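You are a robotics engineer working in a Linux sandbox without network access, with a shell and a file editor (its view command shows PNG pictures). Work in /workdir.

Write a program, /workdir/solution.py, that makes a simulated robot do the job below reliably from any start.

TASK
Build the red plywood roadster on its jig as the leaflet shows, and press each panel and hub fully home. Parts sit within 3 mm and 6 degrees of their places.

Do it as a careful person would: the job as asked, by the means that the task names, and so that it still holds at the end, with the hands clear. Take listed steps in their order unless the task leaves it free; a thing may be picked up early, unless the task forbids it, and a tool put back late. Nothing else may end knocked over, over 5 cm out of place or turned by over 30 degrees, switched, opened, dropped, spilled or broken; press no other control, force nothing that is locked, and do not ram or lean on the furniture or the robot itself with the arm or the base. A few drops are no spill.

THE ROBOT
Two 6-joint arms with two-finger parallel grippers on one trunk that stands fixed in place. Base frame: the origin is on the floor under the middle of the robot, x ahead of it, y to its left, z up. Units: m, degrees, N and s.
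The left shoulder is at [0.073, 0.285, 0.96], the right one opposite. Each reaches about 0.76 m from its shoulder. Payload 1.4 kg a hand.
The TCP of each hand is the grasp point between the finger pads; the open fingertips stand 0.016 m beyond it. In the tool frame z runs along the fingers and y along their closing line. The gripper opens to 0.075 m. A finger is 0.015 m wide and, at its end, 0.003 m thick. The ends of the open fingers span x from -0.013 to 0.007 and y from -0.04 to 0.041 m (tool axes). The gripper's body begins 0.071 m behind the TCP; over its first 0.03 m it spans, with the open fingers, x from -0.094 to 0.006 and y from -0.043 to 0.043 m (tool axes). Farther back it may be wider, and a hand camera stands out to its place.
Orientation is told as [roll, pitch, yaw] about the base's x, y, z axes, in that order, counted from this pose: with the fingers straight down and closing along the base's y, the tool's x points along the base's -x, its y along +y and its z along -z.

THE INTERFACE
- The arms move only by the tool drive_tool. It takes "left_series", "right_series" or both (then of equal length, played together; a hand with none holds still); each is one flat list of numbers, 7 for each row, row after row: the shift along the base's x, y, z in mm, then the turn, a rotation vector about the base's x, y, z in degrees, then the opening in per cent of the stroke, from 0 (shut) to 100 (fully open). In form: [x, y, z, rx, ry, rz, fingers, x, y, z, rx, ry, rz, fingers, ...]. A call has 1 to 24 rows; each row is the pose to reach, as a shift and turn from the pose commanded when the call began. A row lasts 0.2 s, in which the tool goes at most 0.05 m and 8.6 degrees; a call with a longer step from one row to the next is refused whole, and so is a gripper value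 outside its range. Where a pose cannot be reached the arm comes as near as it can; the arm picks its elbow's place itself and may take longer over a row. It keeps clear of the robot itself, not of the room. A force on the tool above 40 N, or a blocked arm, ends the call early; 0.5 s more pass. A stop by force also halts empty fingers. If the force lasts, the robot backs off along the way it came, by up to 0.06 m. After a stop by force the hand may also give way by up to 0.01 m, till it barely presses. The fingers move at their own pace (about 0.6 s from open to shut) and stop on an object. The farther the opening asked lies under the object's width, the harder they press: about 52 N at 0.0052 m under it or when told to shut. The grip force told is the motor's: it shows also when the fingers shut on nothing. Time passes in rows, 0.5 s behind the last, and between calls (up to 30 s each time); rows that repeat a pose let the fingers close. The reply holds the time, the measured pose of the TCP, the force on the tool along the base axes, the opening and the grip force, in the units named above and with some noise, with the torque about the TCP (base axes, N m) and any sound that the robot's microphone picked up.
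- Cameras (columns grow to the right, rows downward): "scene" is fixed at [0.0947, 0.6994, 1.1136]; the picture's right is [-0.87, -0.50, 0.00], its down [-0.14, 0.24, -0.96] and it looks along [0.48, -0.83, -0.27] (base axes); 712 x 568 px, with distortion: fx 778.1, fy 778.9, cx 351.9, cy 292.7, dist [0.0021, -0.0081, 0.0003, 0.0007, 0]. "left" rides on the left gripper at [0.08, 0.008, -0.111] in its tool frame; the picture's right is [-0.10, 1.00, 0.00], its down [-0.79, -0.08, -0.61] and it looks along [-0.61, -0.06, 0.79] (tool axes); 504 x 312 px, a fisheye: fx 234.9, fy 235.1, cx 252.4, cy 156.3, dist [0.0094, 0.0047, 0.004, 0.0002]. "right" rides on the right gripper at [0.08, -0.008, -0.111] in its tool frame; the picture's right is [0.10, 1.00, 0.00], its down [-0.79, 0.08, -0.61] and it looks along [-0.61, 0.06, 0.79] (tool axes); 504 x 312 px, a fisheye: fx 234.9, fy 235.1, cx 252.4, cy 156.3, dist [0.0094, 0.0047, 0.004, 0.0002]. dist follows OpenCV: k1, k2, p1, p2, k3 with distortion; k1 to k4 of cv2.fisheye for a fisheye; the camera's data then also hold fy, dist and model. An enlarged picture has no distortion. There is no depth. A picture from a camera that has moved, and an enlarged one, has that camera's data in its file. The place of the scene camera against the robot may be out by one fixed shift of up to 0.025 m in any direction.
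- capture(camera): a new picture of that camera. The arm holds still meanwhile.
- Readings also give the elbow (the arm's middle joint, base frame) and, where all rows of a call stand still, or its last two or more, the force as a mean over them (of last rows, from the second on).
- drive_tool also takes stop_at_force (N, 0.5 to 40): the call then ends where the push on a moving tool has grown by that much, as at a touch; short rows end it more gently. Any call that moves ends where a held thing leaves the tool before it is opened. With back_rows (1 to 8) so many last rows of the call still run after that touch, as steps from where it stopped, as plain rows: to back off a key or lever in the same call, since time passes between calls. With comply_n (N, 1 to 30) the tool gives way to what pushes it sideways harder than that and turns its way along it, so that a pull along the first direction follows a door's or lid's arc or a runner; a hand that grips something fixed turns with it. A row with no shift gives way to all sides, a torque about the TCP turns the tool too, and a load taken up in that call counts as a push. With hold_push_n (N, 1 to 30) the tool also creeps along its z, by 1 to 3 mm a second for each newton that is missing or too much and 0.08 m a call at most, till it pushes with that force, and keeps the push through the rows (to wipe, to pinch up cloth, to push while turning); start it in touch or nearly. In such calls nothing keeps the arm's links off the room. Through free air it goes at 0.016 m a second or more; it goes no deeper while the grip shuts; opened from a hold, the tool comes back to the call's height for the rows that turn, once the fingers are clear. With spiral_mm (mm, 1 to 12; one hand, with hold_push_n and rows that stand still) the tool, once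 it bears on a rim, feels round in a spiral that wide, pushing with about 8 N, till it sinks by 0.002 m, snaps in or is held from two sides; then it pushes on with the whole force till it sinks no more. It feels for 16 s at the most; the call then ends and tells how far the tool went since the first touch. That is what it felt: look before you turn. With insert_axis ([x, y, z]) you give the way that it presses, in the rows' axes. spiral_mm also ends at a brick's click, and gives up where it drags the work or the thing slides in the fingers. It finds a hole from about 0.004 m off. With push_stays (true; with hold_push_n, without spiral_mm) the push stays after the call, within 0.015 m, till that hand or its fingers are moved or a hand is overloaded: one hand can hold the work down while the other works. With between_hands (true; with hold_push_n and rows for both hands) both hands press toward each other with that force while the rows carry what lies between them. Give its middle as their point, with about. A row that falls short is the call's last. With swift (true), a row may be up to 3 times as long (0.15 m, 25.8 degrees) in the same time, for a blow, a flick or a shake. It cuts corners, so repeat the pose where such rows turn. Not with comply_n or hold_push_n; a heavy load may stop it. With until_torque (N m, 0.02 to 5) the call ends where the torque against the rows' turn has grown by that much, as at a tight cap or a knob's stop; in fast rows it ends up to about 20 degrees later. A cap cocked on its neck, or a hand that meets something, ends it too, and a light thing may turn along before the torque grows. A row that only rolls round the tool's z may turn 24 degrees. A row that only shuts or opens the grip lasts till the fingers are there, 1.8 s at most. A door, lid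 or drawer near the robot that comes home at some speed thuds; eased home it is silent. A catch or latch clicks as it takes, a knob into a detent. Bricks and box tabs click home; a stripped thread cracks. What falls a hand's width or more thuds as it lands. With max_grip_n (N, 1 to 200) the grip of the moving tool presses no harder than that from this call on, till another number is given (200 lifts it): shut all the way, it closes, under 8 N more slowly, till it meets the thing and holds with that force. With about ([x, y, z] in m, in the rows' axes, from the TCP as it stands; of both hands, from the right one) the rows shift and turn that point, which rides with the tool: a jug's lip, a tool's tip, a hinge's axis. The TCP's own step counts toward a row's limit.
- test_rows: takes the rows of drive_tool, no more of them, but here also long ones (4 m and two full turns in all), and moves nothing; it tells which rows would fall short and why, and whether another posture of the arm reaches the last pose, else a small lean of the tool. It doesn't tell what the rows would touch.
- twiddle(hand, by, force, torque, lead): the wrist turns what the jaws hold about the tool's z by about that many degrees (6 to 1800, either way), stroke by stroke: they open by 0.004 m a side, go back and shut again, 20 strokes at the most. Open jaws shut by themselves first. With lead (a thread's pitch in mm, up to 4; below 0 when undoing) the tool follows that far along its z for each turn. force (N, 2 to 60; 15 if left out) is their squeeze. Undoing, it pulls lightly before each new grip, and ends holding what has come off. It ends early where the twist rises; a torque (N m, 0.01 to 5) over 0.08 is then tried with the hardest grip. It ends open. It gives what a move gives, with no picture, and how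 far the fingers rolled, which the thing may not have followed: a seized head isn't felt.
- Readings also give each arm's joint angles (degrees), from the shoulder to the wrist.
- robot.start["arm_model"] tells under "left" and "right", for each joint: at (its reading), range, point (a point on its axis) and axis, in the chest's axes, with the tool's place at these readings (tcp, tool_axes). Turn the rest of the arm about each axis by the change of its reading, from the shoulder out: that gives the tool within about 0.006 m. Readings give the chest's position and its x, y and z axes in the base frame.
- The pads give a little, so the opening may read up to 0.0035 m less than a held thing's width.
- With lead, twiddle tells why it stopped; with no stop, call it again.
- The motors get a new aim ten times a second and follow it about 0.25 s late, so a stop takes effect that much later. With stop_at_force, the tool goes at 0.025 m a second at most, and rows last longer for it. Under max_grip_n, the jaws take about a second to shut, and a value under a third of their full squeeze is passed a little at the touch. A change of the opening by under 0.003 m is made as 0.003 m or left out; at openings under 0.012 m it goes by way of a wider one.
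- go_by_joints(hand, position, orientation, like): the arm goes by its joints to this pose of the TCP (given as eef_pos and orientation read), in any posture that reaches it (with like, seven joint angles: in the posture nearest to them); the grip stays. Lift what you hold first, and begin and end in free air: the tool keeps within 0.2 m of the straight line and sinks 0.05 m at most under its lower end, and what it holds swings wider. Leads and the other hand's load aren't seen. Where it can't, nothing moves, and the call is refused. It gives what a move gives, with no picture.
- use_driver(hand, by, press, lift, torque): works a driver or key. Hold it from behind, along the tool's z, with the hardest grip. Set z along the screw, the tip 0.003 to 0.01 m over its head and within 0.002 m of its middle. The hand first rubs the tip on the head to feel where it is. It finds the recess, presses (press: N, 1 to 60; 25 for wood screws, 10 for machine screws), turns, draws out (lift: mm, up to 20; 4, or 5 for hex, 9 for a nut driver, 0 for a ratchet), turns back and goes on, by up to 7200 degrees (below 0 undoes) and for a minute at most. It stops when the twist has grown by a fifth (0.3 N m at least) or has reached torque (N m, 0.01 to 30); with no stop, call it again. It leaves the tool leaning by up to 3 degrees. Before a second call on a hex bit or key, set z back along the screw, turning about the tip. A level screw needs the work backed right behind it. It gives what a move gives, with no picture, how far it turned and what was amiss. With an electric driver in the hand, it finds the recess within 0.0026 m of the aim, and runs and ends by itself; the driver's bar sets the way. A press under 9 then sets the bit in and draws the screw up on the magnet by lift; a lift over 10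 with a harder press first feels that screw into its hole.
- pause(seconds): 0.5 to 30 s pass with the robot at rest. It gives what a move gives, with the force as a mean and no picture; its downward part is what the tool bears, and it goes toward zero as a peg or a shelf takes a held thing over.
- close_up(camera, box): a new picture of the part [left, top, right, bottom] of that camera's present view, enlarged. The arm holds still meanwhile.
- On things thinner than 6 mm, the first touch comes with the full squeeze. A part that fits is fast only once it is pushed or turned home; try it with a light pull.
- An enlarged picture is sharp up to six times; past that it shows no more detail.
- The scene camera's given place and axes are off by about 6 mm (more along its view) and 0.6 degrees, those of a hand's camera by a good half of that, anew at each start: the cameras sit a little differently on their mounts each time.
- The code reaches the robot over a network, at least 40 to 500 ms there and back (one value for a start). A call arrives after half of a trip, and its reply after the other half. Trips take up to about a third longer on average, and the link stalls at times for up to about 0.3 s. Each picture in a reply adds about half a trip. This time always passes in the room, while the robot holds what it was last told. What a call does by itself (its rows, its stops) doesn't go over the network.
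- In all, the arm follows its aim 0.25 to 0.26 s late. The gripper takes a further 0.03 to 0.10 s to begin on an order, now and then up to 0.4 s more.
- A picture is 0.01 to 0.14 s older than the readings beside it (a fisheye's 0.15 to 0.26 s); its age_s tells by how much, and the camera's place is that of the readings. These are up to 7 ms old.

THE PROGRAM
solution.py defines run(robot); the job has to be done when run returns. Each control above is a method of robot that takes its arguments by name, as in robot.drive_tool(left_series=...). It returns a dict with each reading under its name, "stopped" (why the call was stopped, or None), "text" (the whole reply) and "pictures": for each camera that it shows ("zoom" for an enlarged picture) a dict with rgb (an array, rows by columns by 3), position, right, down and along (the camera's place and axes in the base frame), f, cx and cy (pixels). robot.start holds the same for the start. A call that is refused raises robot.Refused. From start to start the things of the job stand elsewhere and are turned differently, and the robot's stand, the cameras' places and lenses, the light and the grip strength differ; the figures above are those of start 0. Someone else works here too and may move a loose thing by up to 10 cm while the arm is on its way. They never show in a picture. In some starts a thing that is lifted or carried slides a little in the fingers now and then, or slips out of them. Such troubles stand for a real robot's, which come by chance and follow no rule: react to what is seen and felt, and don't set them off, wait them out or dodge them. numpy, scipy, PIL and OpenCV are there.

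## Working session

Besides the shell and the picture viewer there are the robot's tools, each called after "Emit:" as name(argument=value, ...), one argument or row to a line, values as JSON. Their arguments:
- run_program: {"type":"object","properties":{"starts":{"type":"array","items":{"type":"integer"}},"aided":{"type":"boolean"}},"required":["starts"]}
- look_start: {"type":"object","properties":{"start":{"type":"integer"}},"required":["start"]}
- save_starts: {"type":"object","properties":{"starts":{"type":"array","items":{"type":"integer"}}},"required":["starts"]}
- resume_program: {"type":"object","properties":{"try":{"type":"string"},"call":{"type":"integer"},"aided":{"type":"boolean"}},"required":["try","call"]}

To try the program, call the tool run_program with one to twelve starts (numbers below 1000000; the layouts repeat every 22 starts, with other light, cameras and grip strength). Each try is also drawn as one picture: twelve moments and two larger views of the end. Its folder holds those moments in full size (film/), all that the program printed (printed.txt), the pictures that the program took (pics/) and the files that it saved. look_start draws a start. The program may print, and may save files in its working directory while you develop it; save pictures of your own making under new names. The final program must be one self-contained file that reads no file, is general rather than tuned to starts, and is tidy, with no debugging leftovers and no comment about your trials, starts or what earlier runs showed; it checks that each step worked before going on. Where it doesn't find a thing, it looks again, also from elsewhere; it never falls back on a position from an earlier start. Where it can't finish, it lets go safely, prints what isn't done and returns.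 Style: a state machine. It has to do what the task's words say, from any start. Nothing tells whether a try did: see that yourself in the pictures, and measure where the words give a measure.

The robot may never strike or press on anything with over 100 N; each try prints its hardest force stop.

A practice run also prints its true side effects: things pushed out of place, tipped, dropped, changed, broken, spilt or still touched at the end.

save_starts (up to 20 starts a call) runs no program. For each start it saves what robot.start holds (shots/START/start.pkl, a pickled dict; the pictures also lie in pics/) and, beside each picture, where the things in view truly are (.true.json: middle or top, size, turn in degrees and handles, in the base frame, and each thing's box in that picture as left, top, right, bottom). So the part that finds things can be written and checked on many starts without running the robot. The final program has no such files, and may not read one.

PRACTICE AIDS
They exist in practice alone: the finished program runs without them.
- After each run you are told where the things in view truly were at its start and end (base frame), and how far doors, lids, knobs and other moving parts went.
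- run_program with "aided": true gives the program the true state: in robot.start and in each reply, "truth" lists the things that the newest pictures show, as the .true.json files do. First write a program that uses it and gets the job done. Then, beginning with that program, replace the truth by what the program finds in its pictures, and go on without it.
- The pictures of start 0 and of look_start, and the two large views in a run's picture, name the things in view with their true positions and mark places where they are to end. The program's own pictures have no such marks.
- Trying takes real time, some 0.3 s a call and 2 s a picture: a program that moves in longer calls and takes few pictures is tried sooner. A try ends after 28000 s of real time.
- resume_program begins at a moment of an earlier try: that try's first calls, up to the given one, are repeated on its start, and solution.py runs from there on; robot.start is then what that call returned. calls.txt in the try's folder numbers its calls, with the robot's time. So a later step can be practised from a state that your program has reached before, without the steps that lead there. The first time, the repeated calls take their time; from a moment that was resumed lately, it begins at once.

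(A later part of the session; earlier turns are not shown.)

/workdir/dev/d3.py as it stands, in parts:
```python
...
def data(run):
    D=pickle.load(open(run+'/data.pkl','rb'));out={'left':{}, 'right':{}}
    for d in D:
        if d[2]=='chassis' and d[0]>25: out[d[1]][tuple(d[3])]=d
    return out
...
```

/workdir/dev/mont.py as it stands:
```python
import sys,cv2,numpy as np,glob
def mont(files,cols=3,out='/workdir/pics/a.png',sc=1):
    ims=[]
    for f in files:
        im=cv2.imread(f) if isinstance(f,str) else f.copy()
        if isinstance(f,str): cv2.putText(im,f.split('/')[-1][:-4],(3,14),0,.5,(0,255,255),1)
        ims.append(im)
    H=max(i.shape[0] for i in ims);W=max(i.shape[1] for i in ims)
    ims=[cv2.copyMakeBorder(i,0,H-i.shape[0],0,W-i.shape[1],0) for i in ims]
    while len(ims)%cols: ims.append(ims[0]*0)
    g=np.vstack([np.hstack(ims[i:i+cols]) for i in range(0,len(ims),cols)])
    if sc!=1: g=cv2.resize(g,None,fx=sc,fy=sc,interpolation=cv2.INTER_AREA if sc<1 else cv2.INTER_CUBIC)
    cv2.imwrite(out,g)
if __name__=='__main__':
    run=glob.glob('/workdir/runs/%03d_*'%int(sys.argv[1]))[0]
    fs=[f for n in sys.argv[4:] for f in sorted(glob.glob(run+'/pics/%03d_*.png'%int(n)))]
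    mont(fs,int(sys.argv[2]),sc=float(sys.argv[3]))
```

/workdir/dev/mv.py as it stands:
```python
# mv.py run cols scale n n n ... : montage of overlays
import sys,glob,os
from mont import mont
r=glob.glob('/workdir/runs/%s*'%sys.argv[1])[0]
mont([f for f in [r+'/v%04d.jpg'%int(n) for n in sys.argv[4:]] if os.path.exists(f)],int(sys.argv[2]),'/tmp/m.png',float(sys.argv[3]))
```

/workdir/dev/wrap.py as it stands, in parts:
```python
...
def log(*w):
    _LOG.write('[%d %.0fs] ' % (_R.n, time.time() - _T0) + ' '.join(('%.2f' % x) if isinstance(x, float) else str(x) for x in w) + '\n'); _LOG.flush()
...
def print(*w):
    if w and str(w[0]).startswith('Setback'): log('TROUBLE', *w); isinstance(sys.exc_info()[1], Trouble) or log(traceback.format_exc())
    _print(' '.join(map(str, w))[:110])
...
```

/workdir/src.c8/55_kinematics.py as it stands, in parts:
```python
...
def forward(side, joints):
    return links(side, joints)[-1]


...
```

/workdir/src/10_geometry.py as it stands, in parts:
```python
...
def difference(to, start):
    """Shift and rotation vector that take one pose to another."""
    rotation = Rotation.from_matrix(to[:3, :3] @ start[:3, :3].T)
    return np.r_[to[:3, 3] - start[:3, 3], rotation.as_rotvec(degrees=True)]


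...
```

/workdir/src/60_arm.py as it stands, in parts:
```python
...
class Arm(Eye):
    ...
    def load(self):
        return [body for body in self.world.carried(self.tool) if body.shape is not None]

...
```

```bash
cd /workdir; dev/sum.sh runs/035_start7 | cut -c1-200 | head -12; awk -F'[][ ]' '$2<=1130' runs/035_start7/log.txt | grep -v "see chassis\|see wheel rack\|s0 m0" | cut -c1-150
```

```text
## runs/035_start7
 1001 rear left hub 24.60 rll^.. 26* =>[ 0. -0. -0. 0. 0. -0.]
 1217 rear right hub 10.40 rr spun0+0
 1238 rear right hub 8.90 rr
      !! 1255 TROUBLE Setback in offer: the right arm cannot reach that far

      !! 1257 TROUBLE Setback in offer: the right arm cannot reach that far

      !! 1259 TROUBLE Setback in offer: the right arm cannot reach that far
 THUD@1263
      !! 1338 TROUBLE Setback in search: the hub is nowhere to be seen

[1001 980s] STATE choose rear left hub t=0
[1001 988s] == rear left hub 24.60 ['right', 'left', 'left']
[1001 988s] STATE pick rear left hub t=0
[1004 993s]   travel right 0.00 15.40
[1009 998s]   see hub F q0.90 s13 m1  [ 0.3 -0.   0.1  0.   0.2  0. ]
[1009 998s]   see hub S q0.95 s60 m3  [-0.3  0.2 -0.2 -0.1 -0.1  0.1]
[1009 998s]   see hub Z q0.56 s37 m2  [-0.2 -0.1 -0.1  0.   0.1 -0. ]
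[1010 999s]   servo r [ 1.1 -1.7  0.9 -0.   0.2 -0.3] -> [ 1.1 -1.7  0.9 -0.   0.2 -0.3] n 0
[1013 1002s]   see hub S q0.92 s59 m0  [ 0.  -0.   0.  -0.1 -0.1 -0. ]
[1013 1002s]   see hub Z q0.52 s34 m5  [-0.5  0.1 -1.5 -0.   0.3 -0.3]
[1014 1003s]   servo r [ 1.7  1.6 -3.8 -0.1 -0.2 -0.1] -> [ 0.6  0.8 -0.5 -0.1  0.  -0.1] n 1
[1015 1004s] == width 5.00 6 [-0.42 -0.79  0.54  0.06 -0.1   0.09]
[1017 1009s] STATE carry rear left hub t=1494
[1019 1011s]   see hub S q0.95 s66 m1  [-0.5  0.1  0.5 -0.4 -0.3 -0.1]
[1019 1011s]   see hub Z q0.75 s21 m8  [-0.1 -2.4  0.6 -0.7  0.2 -0.2]
[1019 1011s] held off plan by [ 1.16  0.01 -0.12  0.04 -1.12  0.24]
[1019 1012s] ['right', 'left', 'left'] 22.17
[1019 1012s] STATE hand_over rear left hub t=1494
[1020 1014s] !! test_rows None ['right hand would fall short: row 20 (row 20: joint 4 at its end (1 is at the shoulder); short by 0.009 m and 334.0 de
[1021 1015s] !! test_rows None ['right hand would fall short: row 17 (row 17: joint 4 at its end (1 is at the shoulder); short by 0.017 m and 324.0 de
[1022 1016s] !! test_rows None ['right hand would fall short: row 17 (row 17: joint 4 at its end (1 is at the shoulder); short by 0.015 m and 323.0 de
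[1023 1016s] !! test_rows None ['right hand would fall short: row 17 (row 17: joint 4 at its end (1 is at the shoulder); short by 0.015 m and 323.0 de
[1024 1017s] !! test_rows None ['right hand would fall short: row 18 (row 18: joint 4 at its end (1 is at the shoulder); short by 0.03 m and 340.0 deg
[1025 1018s] !! test_rows None ['right hand would fall short: row 18 (row 18: joint 4 at its end (1 is at the shoulder); short by 0.022 m and 335.0 de
[1026 1019s] !! test_rows None ['right hand would fall short: row 19 (row 19: joint 4 at its end (1 is at the shoulder); short by 0.034 m and 337.0 de
[1027 1019s] !! test_rows None ['right hand would fall short: row 20 (row 20: joint 4 at its end (1 is at the shoulder); short by 0.036 m and 337.0 de
[1028 1020s] !! test_rows None ['right hand would fall short: row 17 (row 17: joint 4 at its end (1 is at the shoulder); short by 0.02 m and 328.0 deg
[1029 1021s] !! test_rows None ['right hand would fall short: row 17 (row 17: joint 4 at its end (1 is at the shoulder); short by 0.025 m and 337.0 de
[1030 1022s] !! test_rows None ['right hand would fall short: row 17 (row 17: joint 4 at its end (1 is at the shoulder); short by 0.016 m and 327.0 de
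[1031 1022s] !! test_rows None ['right hand would fall short: row 17 (row 17: joint 4 at its end (1 is at the shoulder); short by 0.018 m and 333.0 de
[1032 1023s] !! test_rows None ['right hand would fall short: row 17 (row 17: joint 4 at its end (1 is at the shoulder); short by 0.021 m and 330.0 de
[1033 1024s] !! test_rows None ['right hand would fall short: row 19 (row 19: joint 4 at its end (1 is at the shoulder); short by 0.009 m and 340.0 de
[1034 1025s] !! test_rows None ['right hand would fall short: row 18 (row 18: joint 4 at its end (1 is at the shoulder); short by 0.011 m and 337.0 de
[1035 1026s] !! test_rows None ['right hand would fall short: row 14, 15, 16, 17, 18, 19, 20, 21, 22 (row 14: joint 6 at its end (1 is at the shoulder
[1036 1027s] !! test_rows None ['right hand would fall short: row 19 (row 19: joint 4 at its end (1 is at the shoulder); short by 0.03 m and 341.0 deg
[1037 1027s] !! test_rows None ['right hand would fall short: row 17 (row 17: joint 4 at its end (1 is at the shoulder); short by 0.036 m and 337.0 de
[1038 1028s] !! test_rows None ['right hand would fall short: row 19 (row 19: joint 4 at its end (1 is at the shoulder); short by 0.015 m and 341.0 de
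[1039 1029s] !! test_rows None ['right hand would fall short: row 18 (row 18: joint 4 at its end (1 is at the shoulder); short by 0.026 m and 347.0 de
[1040 1030s] !! test_rows None ['right hand would fall short: row 20 (row 20: joint 4 at its end (1 is at the shoulder); short by 0.017 m and 340.0 de
[1041 1030s] !! test_rows None ['right hand would fall short: row 15 (row 15: joint 4 at its end (1 is at the shoulder); short by 0.028 m and 328.0 de
[1042 1031s] !! test_rows None ['right hand would fall short: row 20 (row 20: joint 4 at its end (1 is at the shoulder); short by 0.011 m and 335.0 de
[1043 1032s] !! test_rows None ['right hand would fall short: row 17 (row 17: joint 4 at its end (1 is at the shoulder); short by 0.016 m and 327.0 de
[1044 1033s] !! test_rows None ['right hand would fall short: row 17 (row 17: joint 4 at its end (1 is at the shoulder); short by 0.02 m and 332.0 deg
[1045 1034s] !! test_rows None ['right hand would fall short: row 18 (row 18: joint 4 at its end (1 is at the shoulder); short by 0.027 m and 346.0 de
[1046 1034s] !! test_rows None ['right hand would fall short: row 17 (row 17: joint 4 at its end (1 is at the shoulder); short by 0.027 m and 322.0 de
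[1047 1035s] !! test_rows None ['right hand would fall short: row 17 (row 17: joint 4 at its end (1 is at the shoulder); short by 0.016 m and 328.0 de
[1048 1036s] !! test_rows None ['right hand would fall short: row 18 (row 18: joint 4 at its end (1 is at the shoulder); short by 0.021 m and 332.0 de
[1049 1036s] !! test_rows None ['right hand would fall short: row 19 (row 19: joint 4 at its end (1 is at the shoulder); short by 0.032 m and 339.0 de
[1050 1037s] !! test_rows None ['right hand would fall short: row 16 (row 16: joint 4 at its end (1 is at the shoulder); short by 0.025 m and 324.0 de
[1051 1038s] !! test_rows None ['right hand would fall short: row 13 (row 13: joint 4 at its end (1 is at the shoulder); short by 0.033 m and 336.0 de
[1052 1039s] !! test_rows None ['right hand would fall short: row 17 (row 17: joint 4 at its end (1 is at the shoulder); short by 0.033 m and 314.0 de
[1053 1039s] !! test_rows None ['right hand would fall short: row 19 (row 19: joint 4 at its end (1 is at the shoulder); short by 0.022 m and 337.0 de
[1054 1040s] !! test_rows None ['right hand would fall short: row 19 (row 19: joint 4 at its end (1 is at the shoulder); short by 0.023 m and 339.0 de
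[1055 1041s] !! test_rows None ['right hand would fall short: row 17 (row 17: joint 4 at its end (1 is at the shoulder); short by 0.032 m and 320.0 de
[1056 1042s] !! test_rows None ['right hand would fall short: row 17 (row 17: joint 4 at its end (1 is at the shoulder); short by 0.019 m and 329.0 de
[1057 1042s] !! test_rows None ['right hand would fall short: row 17 (row 17: joint 4 at its end (1 is at the shoulder); short by 0.013 m and 321.0 de
[1058 1043s] !! test_rows None ['right hand would fall short: row 20 (row 20: joint 4 at its end (1 is at the shoulder); short by 0.005 m and 331.0 de
[1059 1044s] !! test_rows None ['right hand would fall short: row 17 (row 17: joint 4 at its end (1 is at the shoulder); short by 0.015 m and 313.0 de
[1060 1045s] !! test_rows None ['right hand would fall short: row 16 (row 16: joint 4 at its end (1 is at the shoulder); short by 0.021 m and 341.0 de
[1061 1045s] !! test_rows None ['right hand would fall short: row 19 (row 19: joint 4 at its end (1 is at the shoulder); short by 0.01 m and 332.0 deg
[1062 1046s] !! test_rows None ['right hand would fall short: row 19 (row 19: joint 4 at its end (1 is at the shoulder); short by 0.004 m and 340.0 de
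[1063 1047s] !! test_rows None ['right hand would fall short: row 19 (row 19: joint 4 at its end (1 is at the shoulder); short by 0.032 m and 344.0 de
[1064 1048s] !! test_rows None ["right hand would fall short: row 8, 9, 10, 11, 12, 13, 14, 15, 16, 17, 18, 19, 20, 21, 22 (row 8: the arm would meet 
[1065 1049s] !! test_rows None ['right hand would fall short: row 17 (row 17: joint 4 at its end (1 is at the shoulder); short by 0.03 m and 329.0 deg
[1066 1050s] !! test_rows None ['right hand would fall short: row 17 (row 17: joint 4 at its end (1 is at the shoulder); short by 0.029 m and 328.0 de
[1067 1050s] !! test_rows None ['right hand would fall short: row 19 (row 19: joint 4 at its end (1 is at the shoulder); short by 0.027 m and 337.0 de
[1068 1051s] !! test_rows None ['right hand would fall short: row 18 (row 18: joint 4 at its end (1 is at the shoulder); short by 0.015 m and 323.0 de
[1069 1052s] !! test_rows None ['right hand would fall short: row 17 (row 17: joint 4 at its end (1 is at the shoulder); short by 0.026 m and 320.0 de
[1070 1053s] !! test_rows None ['right hand would fall short: row 20 (row 20: joint 4 at its end (1 is at the shoulder); short by 0.002 m and 337.0 de
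[1071 1053s] !! test_rows None ['right hand would fall short: row 17 (row 17: joint 4 at its end (1 is at the shoulder); short by 0.041 m and 326.0 de
[1072 1054s] !! test_rows None ['right hand would fall short: row 19 (row 19: joint 4 at its end (1 is at the shoulder); short by 0.009 m and 340.0 de
[1073 1055s] !! test_rows None ['right hand would fall short: row 16, 17, 18, 19, 20, 21, 22 (row 16: joint 4 at its end (1 is at the shoulder); short
[1074 1056s] !! test_rows None ['right hand would fall short: row 16 (row 16: joint 4 at its end (1 is at the shoulder); short by 0.029 m and 327.0 de
[1075 1056s] !! test_rows None ['right hand would fall short: row 19 (row 19: joint 4 at its end (1 is at the shoulder); short by 0.03 m and 341.0 deg
[1076 1057s] !! test_rows None ['right hand would fall short: row 18 (row 18: joint 4 at its end (1 is at the shoulder); short by 0.029 m and 343.0 de
[1077 1058s] !! test_rows None ['right hand would fall short: row 18 (row 18: joint 4 at its end (1 is at the shoulder); short by 0.044 m and 350.0 de
[1078 1058s] !! test_rows None ['right hand would fall short: row 19 (row 19: joint 4 at its end (1 is at the shoulder); short by 0.029 m and 343.0 de
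[1079 1059s] !! test_rows None ['right hand would fall short: row 16, 17, 18, 19, 20, 21, 22 (row 16: joint 4 at its end (1 is at the shoulder); short
[1080 1060s] !! test_rows None ['right hand would fall short: row 18 (row 18: joint 4 at its end (1 is at the shoulder); short by 0.025 m and 338.0 de
[1081 1061s] !! test_rows None ['right hand would fall short: row 16, 17, 18, 19, 20, 21, 22 (row 16: joint 6 at its end (1 is at the shoulder); short
[1082 1062s] !! test_rows None ['right hand would fall short: row 20 (row 20: joint 4 at its end (1 is at the shoulder); short by 0.003 m and 335.0 de
[1083 1062s] !! test_rows None ['right hand would fall short: row 17, 18, 19, 20, 21, 22 (row 17: joint 4 at its end (1 is at the shoulder); short by 
[1084 1063s] !! test_rows None ['right hand would fall short: row 17 (row 17: joint 4 at its end (1 is at the shoulder); short by 0.034 m and 325.0 de
[1085 1064s]   travel right 0.00 30.00
[1087 1068s]   travel right 0.00 30.00
[1091 1075s]   see hub Z q0.86 s30 m5  [-0.3 -1.9 -1.5 -1.3  0.   0.4]
[1093 1077s]   travel left 0.00 29.70
[1098 1084s]   see hub Z q0.94 s29 m1  [-0.5  0.9 -0.  -0.4 -0.4  0.1]
[1099 1086s]   servo l [-0.6 -0.8 -0.9  0.3  0.1 -0. ] -> [-0.6 -0.8 -0.9  0.3  0.1 -0. ] n 0
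[1102 1090s]   see hub Z q0.98 s33 m0  [ 0.   0.3 -0.  -0.2 -0.   0.1]
[1105 1093s]   servo l [ 1.4 -1.8 -4.   0.2  0.3  0.3] -> [ 0.1  0.2 -0.1  0.2  0.2 -0.1] n 3
[1106 1094s] == width 24.50 26 [ 0.11 -0.05  0.35 -0.13 -0.19  0.14]
[1109 1097s]   travel right 0.00 30.00
[1111 1102s] STATE carry rear left hub t=1570
[1113 1103s]   see hub S q0.90 s55 m1  [ 0.3 -0.6 -0.   0.8 -0.  -0.1]
[1113 1103s]   see hub Z q0.96 s47 m2  [-0.2 -0.7 -0.1  0.3  0.1 -0.5]
[1113 1103s] held off plan by [-0.47  0.07 -0.7  -0.3  -1.14  0.19]
[1113 1103s] ['left', 'left'] 4.66
[1113 1103s] STATE offer rear left hub t=1570
[1114 1104s] !! test_rows None ['left hand would fall short: row 16, 17, 18, 19, 20, 21, 22, 23 (row 16: joint 6 at its end (1 is at the shoulder); sh
[1115 1105s] !! test_rows None ['left hand would fall short: row 16, 17, 18, 19, 20, 21, 22, 23 (row 16: joint 6 at its end (1 is at the shoulder); sh
[1116 1105s] !! test_rows None ['left hand would fall short: row 17, 18, 19, 20, 21, 22, 23 (row 17: joint 6 at its end (1 is at the shoulder); short 
[1117 1106s] !! test_rows None ['left hand would fall short: row 17, 18, 19, 20, 21, 22, 23 (row 17: joint 6 at its end (1 is at the shoulder); short 
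[1118 1107s] !! test_rows None ['left hand would fall short: row 16, 17, 18, 19, 20, 21, 22, 23 (row 16: joint 6 at its end (1 is at the shoulder); sh
[1119 1107s] !! test_rows None ['left hand would fall short: row 16, 17, 18, 19, 20, 21, 22, 23 (row 16: joint 6 at its end (1 is at the shoulder); sh
[1120 1108s] !! test_rows None ['left hand would fall short: row 16, 17, 18, 19, 20, 21, 22, 23 (row 16: joint 6 at its end (1 is at the shoulder); sh
[1121 1108s] !! test_rows None ['left hand would fall short: row 16, 17, 18, 19, 20, 21, 22, 23 (row 16: joint 6 at its end (1 is at the shoulder); sh
[1122 1109s] !! test_rows None ['left hand would fall short: row 16, 17, 18, 19, 20, 21, 22, 23 (row 16: joint 6 at its end (1 is at the shoulder); sh
[1123 1110s] !! test_rows None ['left hand would fall short: row 16, 17, 18, 19, 20, 21, 22, 23 (row 16: joint 6 at its end (1 is at the shoulder); sh
[1124 1110s] !! test_rows None ['left hand would fall short: row 16, 17, 18, 19, 20, 21, 22, 23 (row 16: joint 6 at its end (1 is at the shoulder); sh
[1125 1111s] !! test_rows None ['left hand would fall short: row 17, 18, 19, 20, 21, 22, 23 (row 17: joint 6 at its end (1 is at the shoulder); short 
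[1126 1112s] !! test_rows None ['left hand would fall short: row 16, 17, 18, 19, 20, 21, 22, 23 (row 16: joint 6 at its end (1 is at the shoulder); sh
[1127 1113s] !! test_rows None ['left hand would fall short: row 17, 18, 19, 20, 21, 22, 23 (row 17: joint 6 at its end (1 is at the shoulder); short 
[1128 1114s] !! test_rows None ['left hand would fall short: row 16, 17, 18, 19, 20, 21, 22, 23 (row 16: joint 6 at its end (1 is at the shoulder); sh
[1129 1114s] !! test_rows None ['left hand would fall short: row 17, 18, 19, 20, 21, 22, 23 (row 17: joint 6 at its end (1 is at the shoulder); short 
[1130 1115s] !! test_rows None ['left hand would fall short: row 16, 17, 18, 19, 20, 21, 22, 23 (row 16: joint 6 at its end (1 is at the shoulder); sh
```

```bash
cd /workdir; cat > dev/lg.sh <<'E'
#!/bin/bash
# lg.sh run from to [extra grep -v pattern]
awk -F'[][ ]' -v a=$2 -v b=$3 '$2>=a && $2<=b' /workdir/runs/$1/log.txt | grep -v "s0 m0\|test_rows\|travel [a-z]* 0.00${4:+\|$4}" | sed 's/^\[\([0-9]*\) [0-9]*s\] */\1 /; s/  */ /g; s/\[ /[/g' | cut -c1-${W:-130}
E
chmod +x dev/lg.sh; dev/lg.sh 035_start7 1131 1275 "see chassis\|see wheel rack"
```

```text
1183 see hub F q0.77 s35 m0 [0.5 0.1 -0.5 0.2 0. 0.2]
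1183 see hub S q0.92 s99 m3 [-0.2 -0.1 0. -0.3 -1.1 -0.4]
1183 see hub Z q0.93 s102 m1 [0. 0.1 0. -0.1 -0. 0.2]
1186 see hub Z q0.84 s104 m1 [-0.1 -0.1 0.2 0.1 -0.2 0.2]
1188 servo l [-0.4 -2.4 -1.2 -0.2 0.3 -0.4] -> [-0.2 0.5 0.1 0.5 0.3 0.2] n 2
1190 see hub Z q0.71 s104 m1 [-0.2 0. 0.1 -0.1 -0.1 0. ]
1190 servo l [-0.1 -0.1 0.1 0.4 0.4 0.1] -> [-0.1 -0.1 0.1 0.4 0.4 0.1] n 0
1190 STATE insert rear left hub t=1624
1193 see hub Z q0.54 s72 m0 [0.1 -0. -0.1 0. 0. 0. ]
1193 gate 8.50 [-0. 7. -0.2 -0.3 -0.2 1.5] [-0.59 1.03 0.21]
1196 chamfer 1.00 [0.9 -1.5 4.2 -0.6 -0.8 0.9] [0.6 0.1 -1.7]
1198 see hub Z q0.99 s21 m0 [-0. 0. -0. -0. 0. -0.1]
1198 gate 8.50 [-0.2 1.7 0.2 -3. -0.8 2.5] [0.6 0.1 -1.7]
1201 see hub Z q0.98 s21 m2 [-0. 0. 0. -0.8 -0. -0.8]
1201 gate end [-0.2 1.6 0.3 -2.3 -1. 2.8] [0.2 3.76 0.09]
1201 STATE press rear left hub t=1636
1203 == push 14 False [-0. 1.3 -2. -2.2 -0.8 2.9] 24.50
1205 == push 20 False [0.1 1.4 -2.9 -2. -0.8 3. ] 24.50
1207 !! drive_tool None ['heard: snap']
1207 == push 26 True [0.1 -0.1 -3.8 -2. -0.8 2.9] 24.50
1207 STATE let_go rear left hub t=1648
1211 see hub Z q0.98 s21 m4 [-0.1 0.1 0. -0.9 0. -1.1]
1214 STATE check rear left hub t=1658
1217 see hub F q0.86 s8 m1 BAD [0.1 -0.1 -0. 0. -0. 0. ]
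1217 see hub Z q1.00 s24 m0 [0. -0. -0. 0. -0. -0.]
1217 == final rear left hub True True [0. -0. -0. 0. 0. -0.]
1217 STATE choose rear left hub t=1658
1217 == rear right hub 10.40 ['right', 'right']
1217 STATE spin rear right hub t=1658
1226 see hub F q0.75 s14 m0 [0.2 0. 0.1 -0. 0.4 0. ]
1226 see hub S q0.94 s60 m1 [-0.2 0.1 -0.1 -0.2 -0.3 0. ]
1226 see hub Z q0.57 s36 m2 [-0.1 0.2 -0.1 -0. 0.1 0. ]
1227 servo r [-0.1 -0.4 -0.2 -0.2 0.1 -0.3] -> [-0.1 -0.4 -0.2 -0.2 0.1 -0.3] n 0
1230 see hub Z q0.59 s34 m1 [-0. -0.2 -0.7 0. 0. 0. ]
1231 servo r [0.3 -1.9 -4.6 -0.2 -0. 0.1] -> [0.2 0.5 0.9 -0.2 -0. -0.1] n 1
1232 == width 5.20 6 [-0.12 -0.45 -0.67 0.18 0.01 0.1 ]
1238 see hub S q0.93 s60 m0 [-0.1 -0.1 -0. 2.2 0. -0.1]
1238 see hub Z q0.56 s36 m2 [0.1 -0.3 -0.9 -0.1 0.1 0. ]
1238 spun [0. 0. -0. -15. 0. 0.] [-0.04 0.08 -0.2 2.12 0.12 -0.09]
1238 STATE choose rear right hub t=1695
1238 == rear right hub 8.90 ['right', 'right']
1238 STATE pick rear right hub t=1695
1245 see hub F q0.93 s21 m0 [-0. -0.1 0. -0.1 0. -0. ]
1245 see hub S q0.93 s58 m0 [0. -0. 0. 0.6 -0. -0. ]
1245 see hub Z q0.90 s55 m1 [-0. 0.1 0.2 0.3 0. -0. ]
1246 servo r [0.3 -1.1 0.2 -0.2 -0.1 -0.2] -> [0.3 -1.1 0.2 -0.2 -0.1 -0.2] n 0
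1249 see hub S q0.92 s48 m0 [-0. -0. 0. 0.1 -0. 0. ]
1249 see hub Z q0.84 s52 m0 [-0. -0. 0. 0. 0. -0.]
1250 servo r [-0.7 -2.1 -4.1 -0.2 0. -0.3] -> [0.8 -0.4 -0.5 -0.2 -0.5 -0.1] n 1
1251 == width 24.50 26 [-0.69 0.37 0.61 0.16 0.53 -0.05]
1253 STATE carry rear right hub t=1720
1255 see hub S q0.91 s56 m3 [1.4 -0.1 1. 0.8 -0.2 0.3]
1255 see hub Z q0.75 s73 m24 [-0.3 -0.1 1.2 2.8 0.2 0.1]
1255 held off plan by [0.91 1.16 -0.96 0.53 3.49 -0.2 ]
1255 ['right', 'right'] 8.85
1255 STATE offer rear right hub t=1720
1255 TROUBLE Setback in offer: the right arm cannot reach that far
1255 STATE recover rear right hub t=1720
1255 STATE carry rear right hub t=1720
1257 see hub S q0.94 s63 m1 [0. -0.1 0.1 1. -0.2 0. ]
1257 see hub Z q0.97 s71 m3 [-0.1 0. 0.4 1. 0.1 -0. ]
1257 held off plan by [1.33 1.06 -1.27 0.6 5.52 -0.24]
1257 ['right', 'right'] 8.85
1257 STATE offer rear right hub t=1720
1257 TROUBLE Setback in offer: the right arm cannot reach that far
1257 STATE recover rear right hub t=1720
1257 STATE carry rear right hub t=1720
1259 see hub S q0.96 s61 m0 [-0. -0.1 0.1 0.2 -0.1 -0. ]
1259 see hub Z q0.97 s70 m0 [-0.1 -0. 0.1 0.1 0.1 0. ]
1259 held off plan by [1.42 0.98 -1.46 0.65 5.81 -0.22]
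1259 ['right', 'right'] 8.85
1259 STATE offer rear right hub t=1720
1259 TROUBLE Setback in offer: the right arm cannot reach that far
1259 STATE recover rear right hub t=1720
1263 !! drive_tool None ['heard: thud, thud']
1264 STATE search rear right hub t=1739
1270 see jig F q0.66 s57 m3 [-0.9 2. -3.1 0.3 0.2 0. ]
1270 see panel rack F q0.94 s99 m1 [0. -2.9 0.5 0. -0. 0.3]
1270 see cover stand F q0.61 s24 m0 [0.3 0.7 -0. 0. 0. 0.7]
1270 see deck stand F q0.67 s25 m1 [-0.1 2.8 -0.5 0.1 0. -0.2]
1270 see side rack F q0.93 s34 m0 [-2.7 -1.1 -0. -0. -0. 0.2]
1274 see jig F q0.72 s75 m0 [-0.8 0.5 -0.3 0. 0.1 0. ]
1274 see panel rack F q0.93 s45 m2 [-0.7 0.3 1.1 0.1 0. 0.1]
1274 see cover stand F q0.96 s29 m2 [1.2 -1.9 0.2 -0. -0. -0.1]
1274 see deck stand F q0.85 s16 m2 [1.5 -2.3 0.4 -0. -0.1 0. ]
1274 see side rack F q0.91 s36 m2 [-0.4 0.3 -0.9 -0.1 0.1 0.1]
```

```bash
cd /workdir/dev; ls ../runs/035_start7/v12[2-5]*; python3 mv.py 035_start7 3 0.8 1226 1237 1238 1245 1249 1259; python3 - <<'E'
from lib import *
D=pickle.load(open('../runs/035_start7/data.pkl','rb'))
for d in D:
    if 1231<=d[0]<=1236 and d[2]=='send': print(d[0],d[3].round(1),d[4][-1].round(1),d[5].round(1),d[6], difference(forward(-1,d[5]),forward(-1,d[3])).round(1))
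E
```

```text
../runs/035_start7/v1224.jpg
../runs/035_start7/v1225.jpg
../runs/035_start7/v1226.jpg
../runs/035_start7/v1229.jpg
../runs/035_start7/v1230.jpg
../runs/035_start7/v1237.jpg
../runs/035_start7/v1238.jpg
../runs/035_start7/v1243.jpg
../runs/035_start7/v1244.jpg
../runs/035_start7/v1245.jpg
../runs/035_start7/v1248.jpg
../runs/035_start7/v1249.jpg
../runs/035_start7/v1254.jpg
../runs/035_start7/v1255.jpg
../runs/035_start7/v1256.jpg
../runs/035_start7/v1257.jpg
../runs/035_start7/v1258.jpg
../runs/035_start7/v1259.jpg
1231 [-17.4  34.  109.5  35.8  83.2  72.2] [-17.6  34.6 109.3  35.   83.3  71.9] [-17.6  34.9 109.5  35.   83.3  71.8] [ 0.6 -1.  -0.3] [-0.1 -1.6 -5.5 -0.1  0.1  0.2]
1232 [-17.6  34.9 109.5  35.   83.3  71.8] [-17.6  34.6 109.3  35.   83.3  71.9] [-17.7  34.9 109.5  35.   83.3  71.8] [ 0.34 -0.15 -0.23] [-0.1 -0.6  0.  -0.  -0.  -0.1]
1233 [-17.7  34.9 109.5  35.   83.3  71.8] [-10.3  30.  113.5  31.6  97.3  79.6] [-10.4  30.4 113.6  31.5  96.9  79.7] [ 1.   0.  -0.4] [  2.7   6.8   2.8 -13.8  -0.6  -1.3]
1234 [-10.4  30.4 113.6  31.5  96.9  79.7] [-10.3  30.  113.5  31.6  97.3  79.6] [-10.4  30.4 113.6  31.6  96.9  79.7] [-0.25 -0.12 -0.22] [-0.4  0.1 -0.   0.   0.1  0. ]
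1235 [-10.4  30.4 113.6  31.6  96.9  79.7] [-10.4  27.5 112.1  35.6  96.9  79.7] [-10.5  27.9 111.9  35.8  96.8  79.7] [ 0.2 -0.5  0.1] [ 1.3 -0.6 20.2  0.1 -0.  -0.1]
1236 [-10.5  27.9 111.9  35.8  96.8  79.7] [-10.5  24.7 109.7  40.9  96.8  79.7] [-10.5  25.1 109.8  40.9  96.8  79.7] [ 1.   0.2 -0.4] [-0.5  0.1 23.7  0.   0.2  0. ]
```

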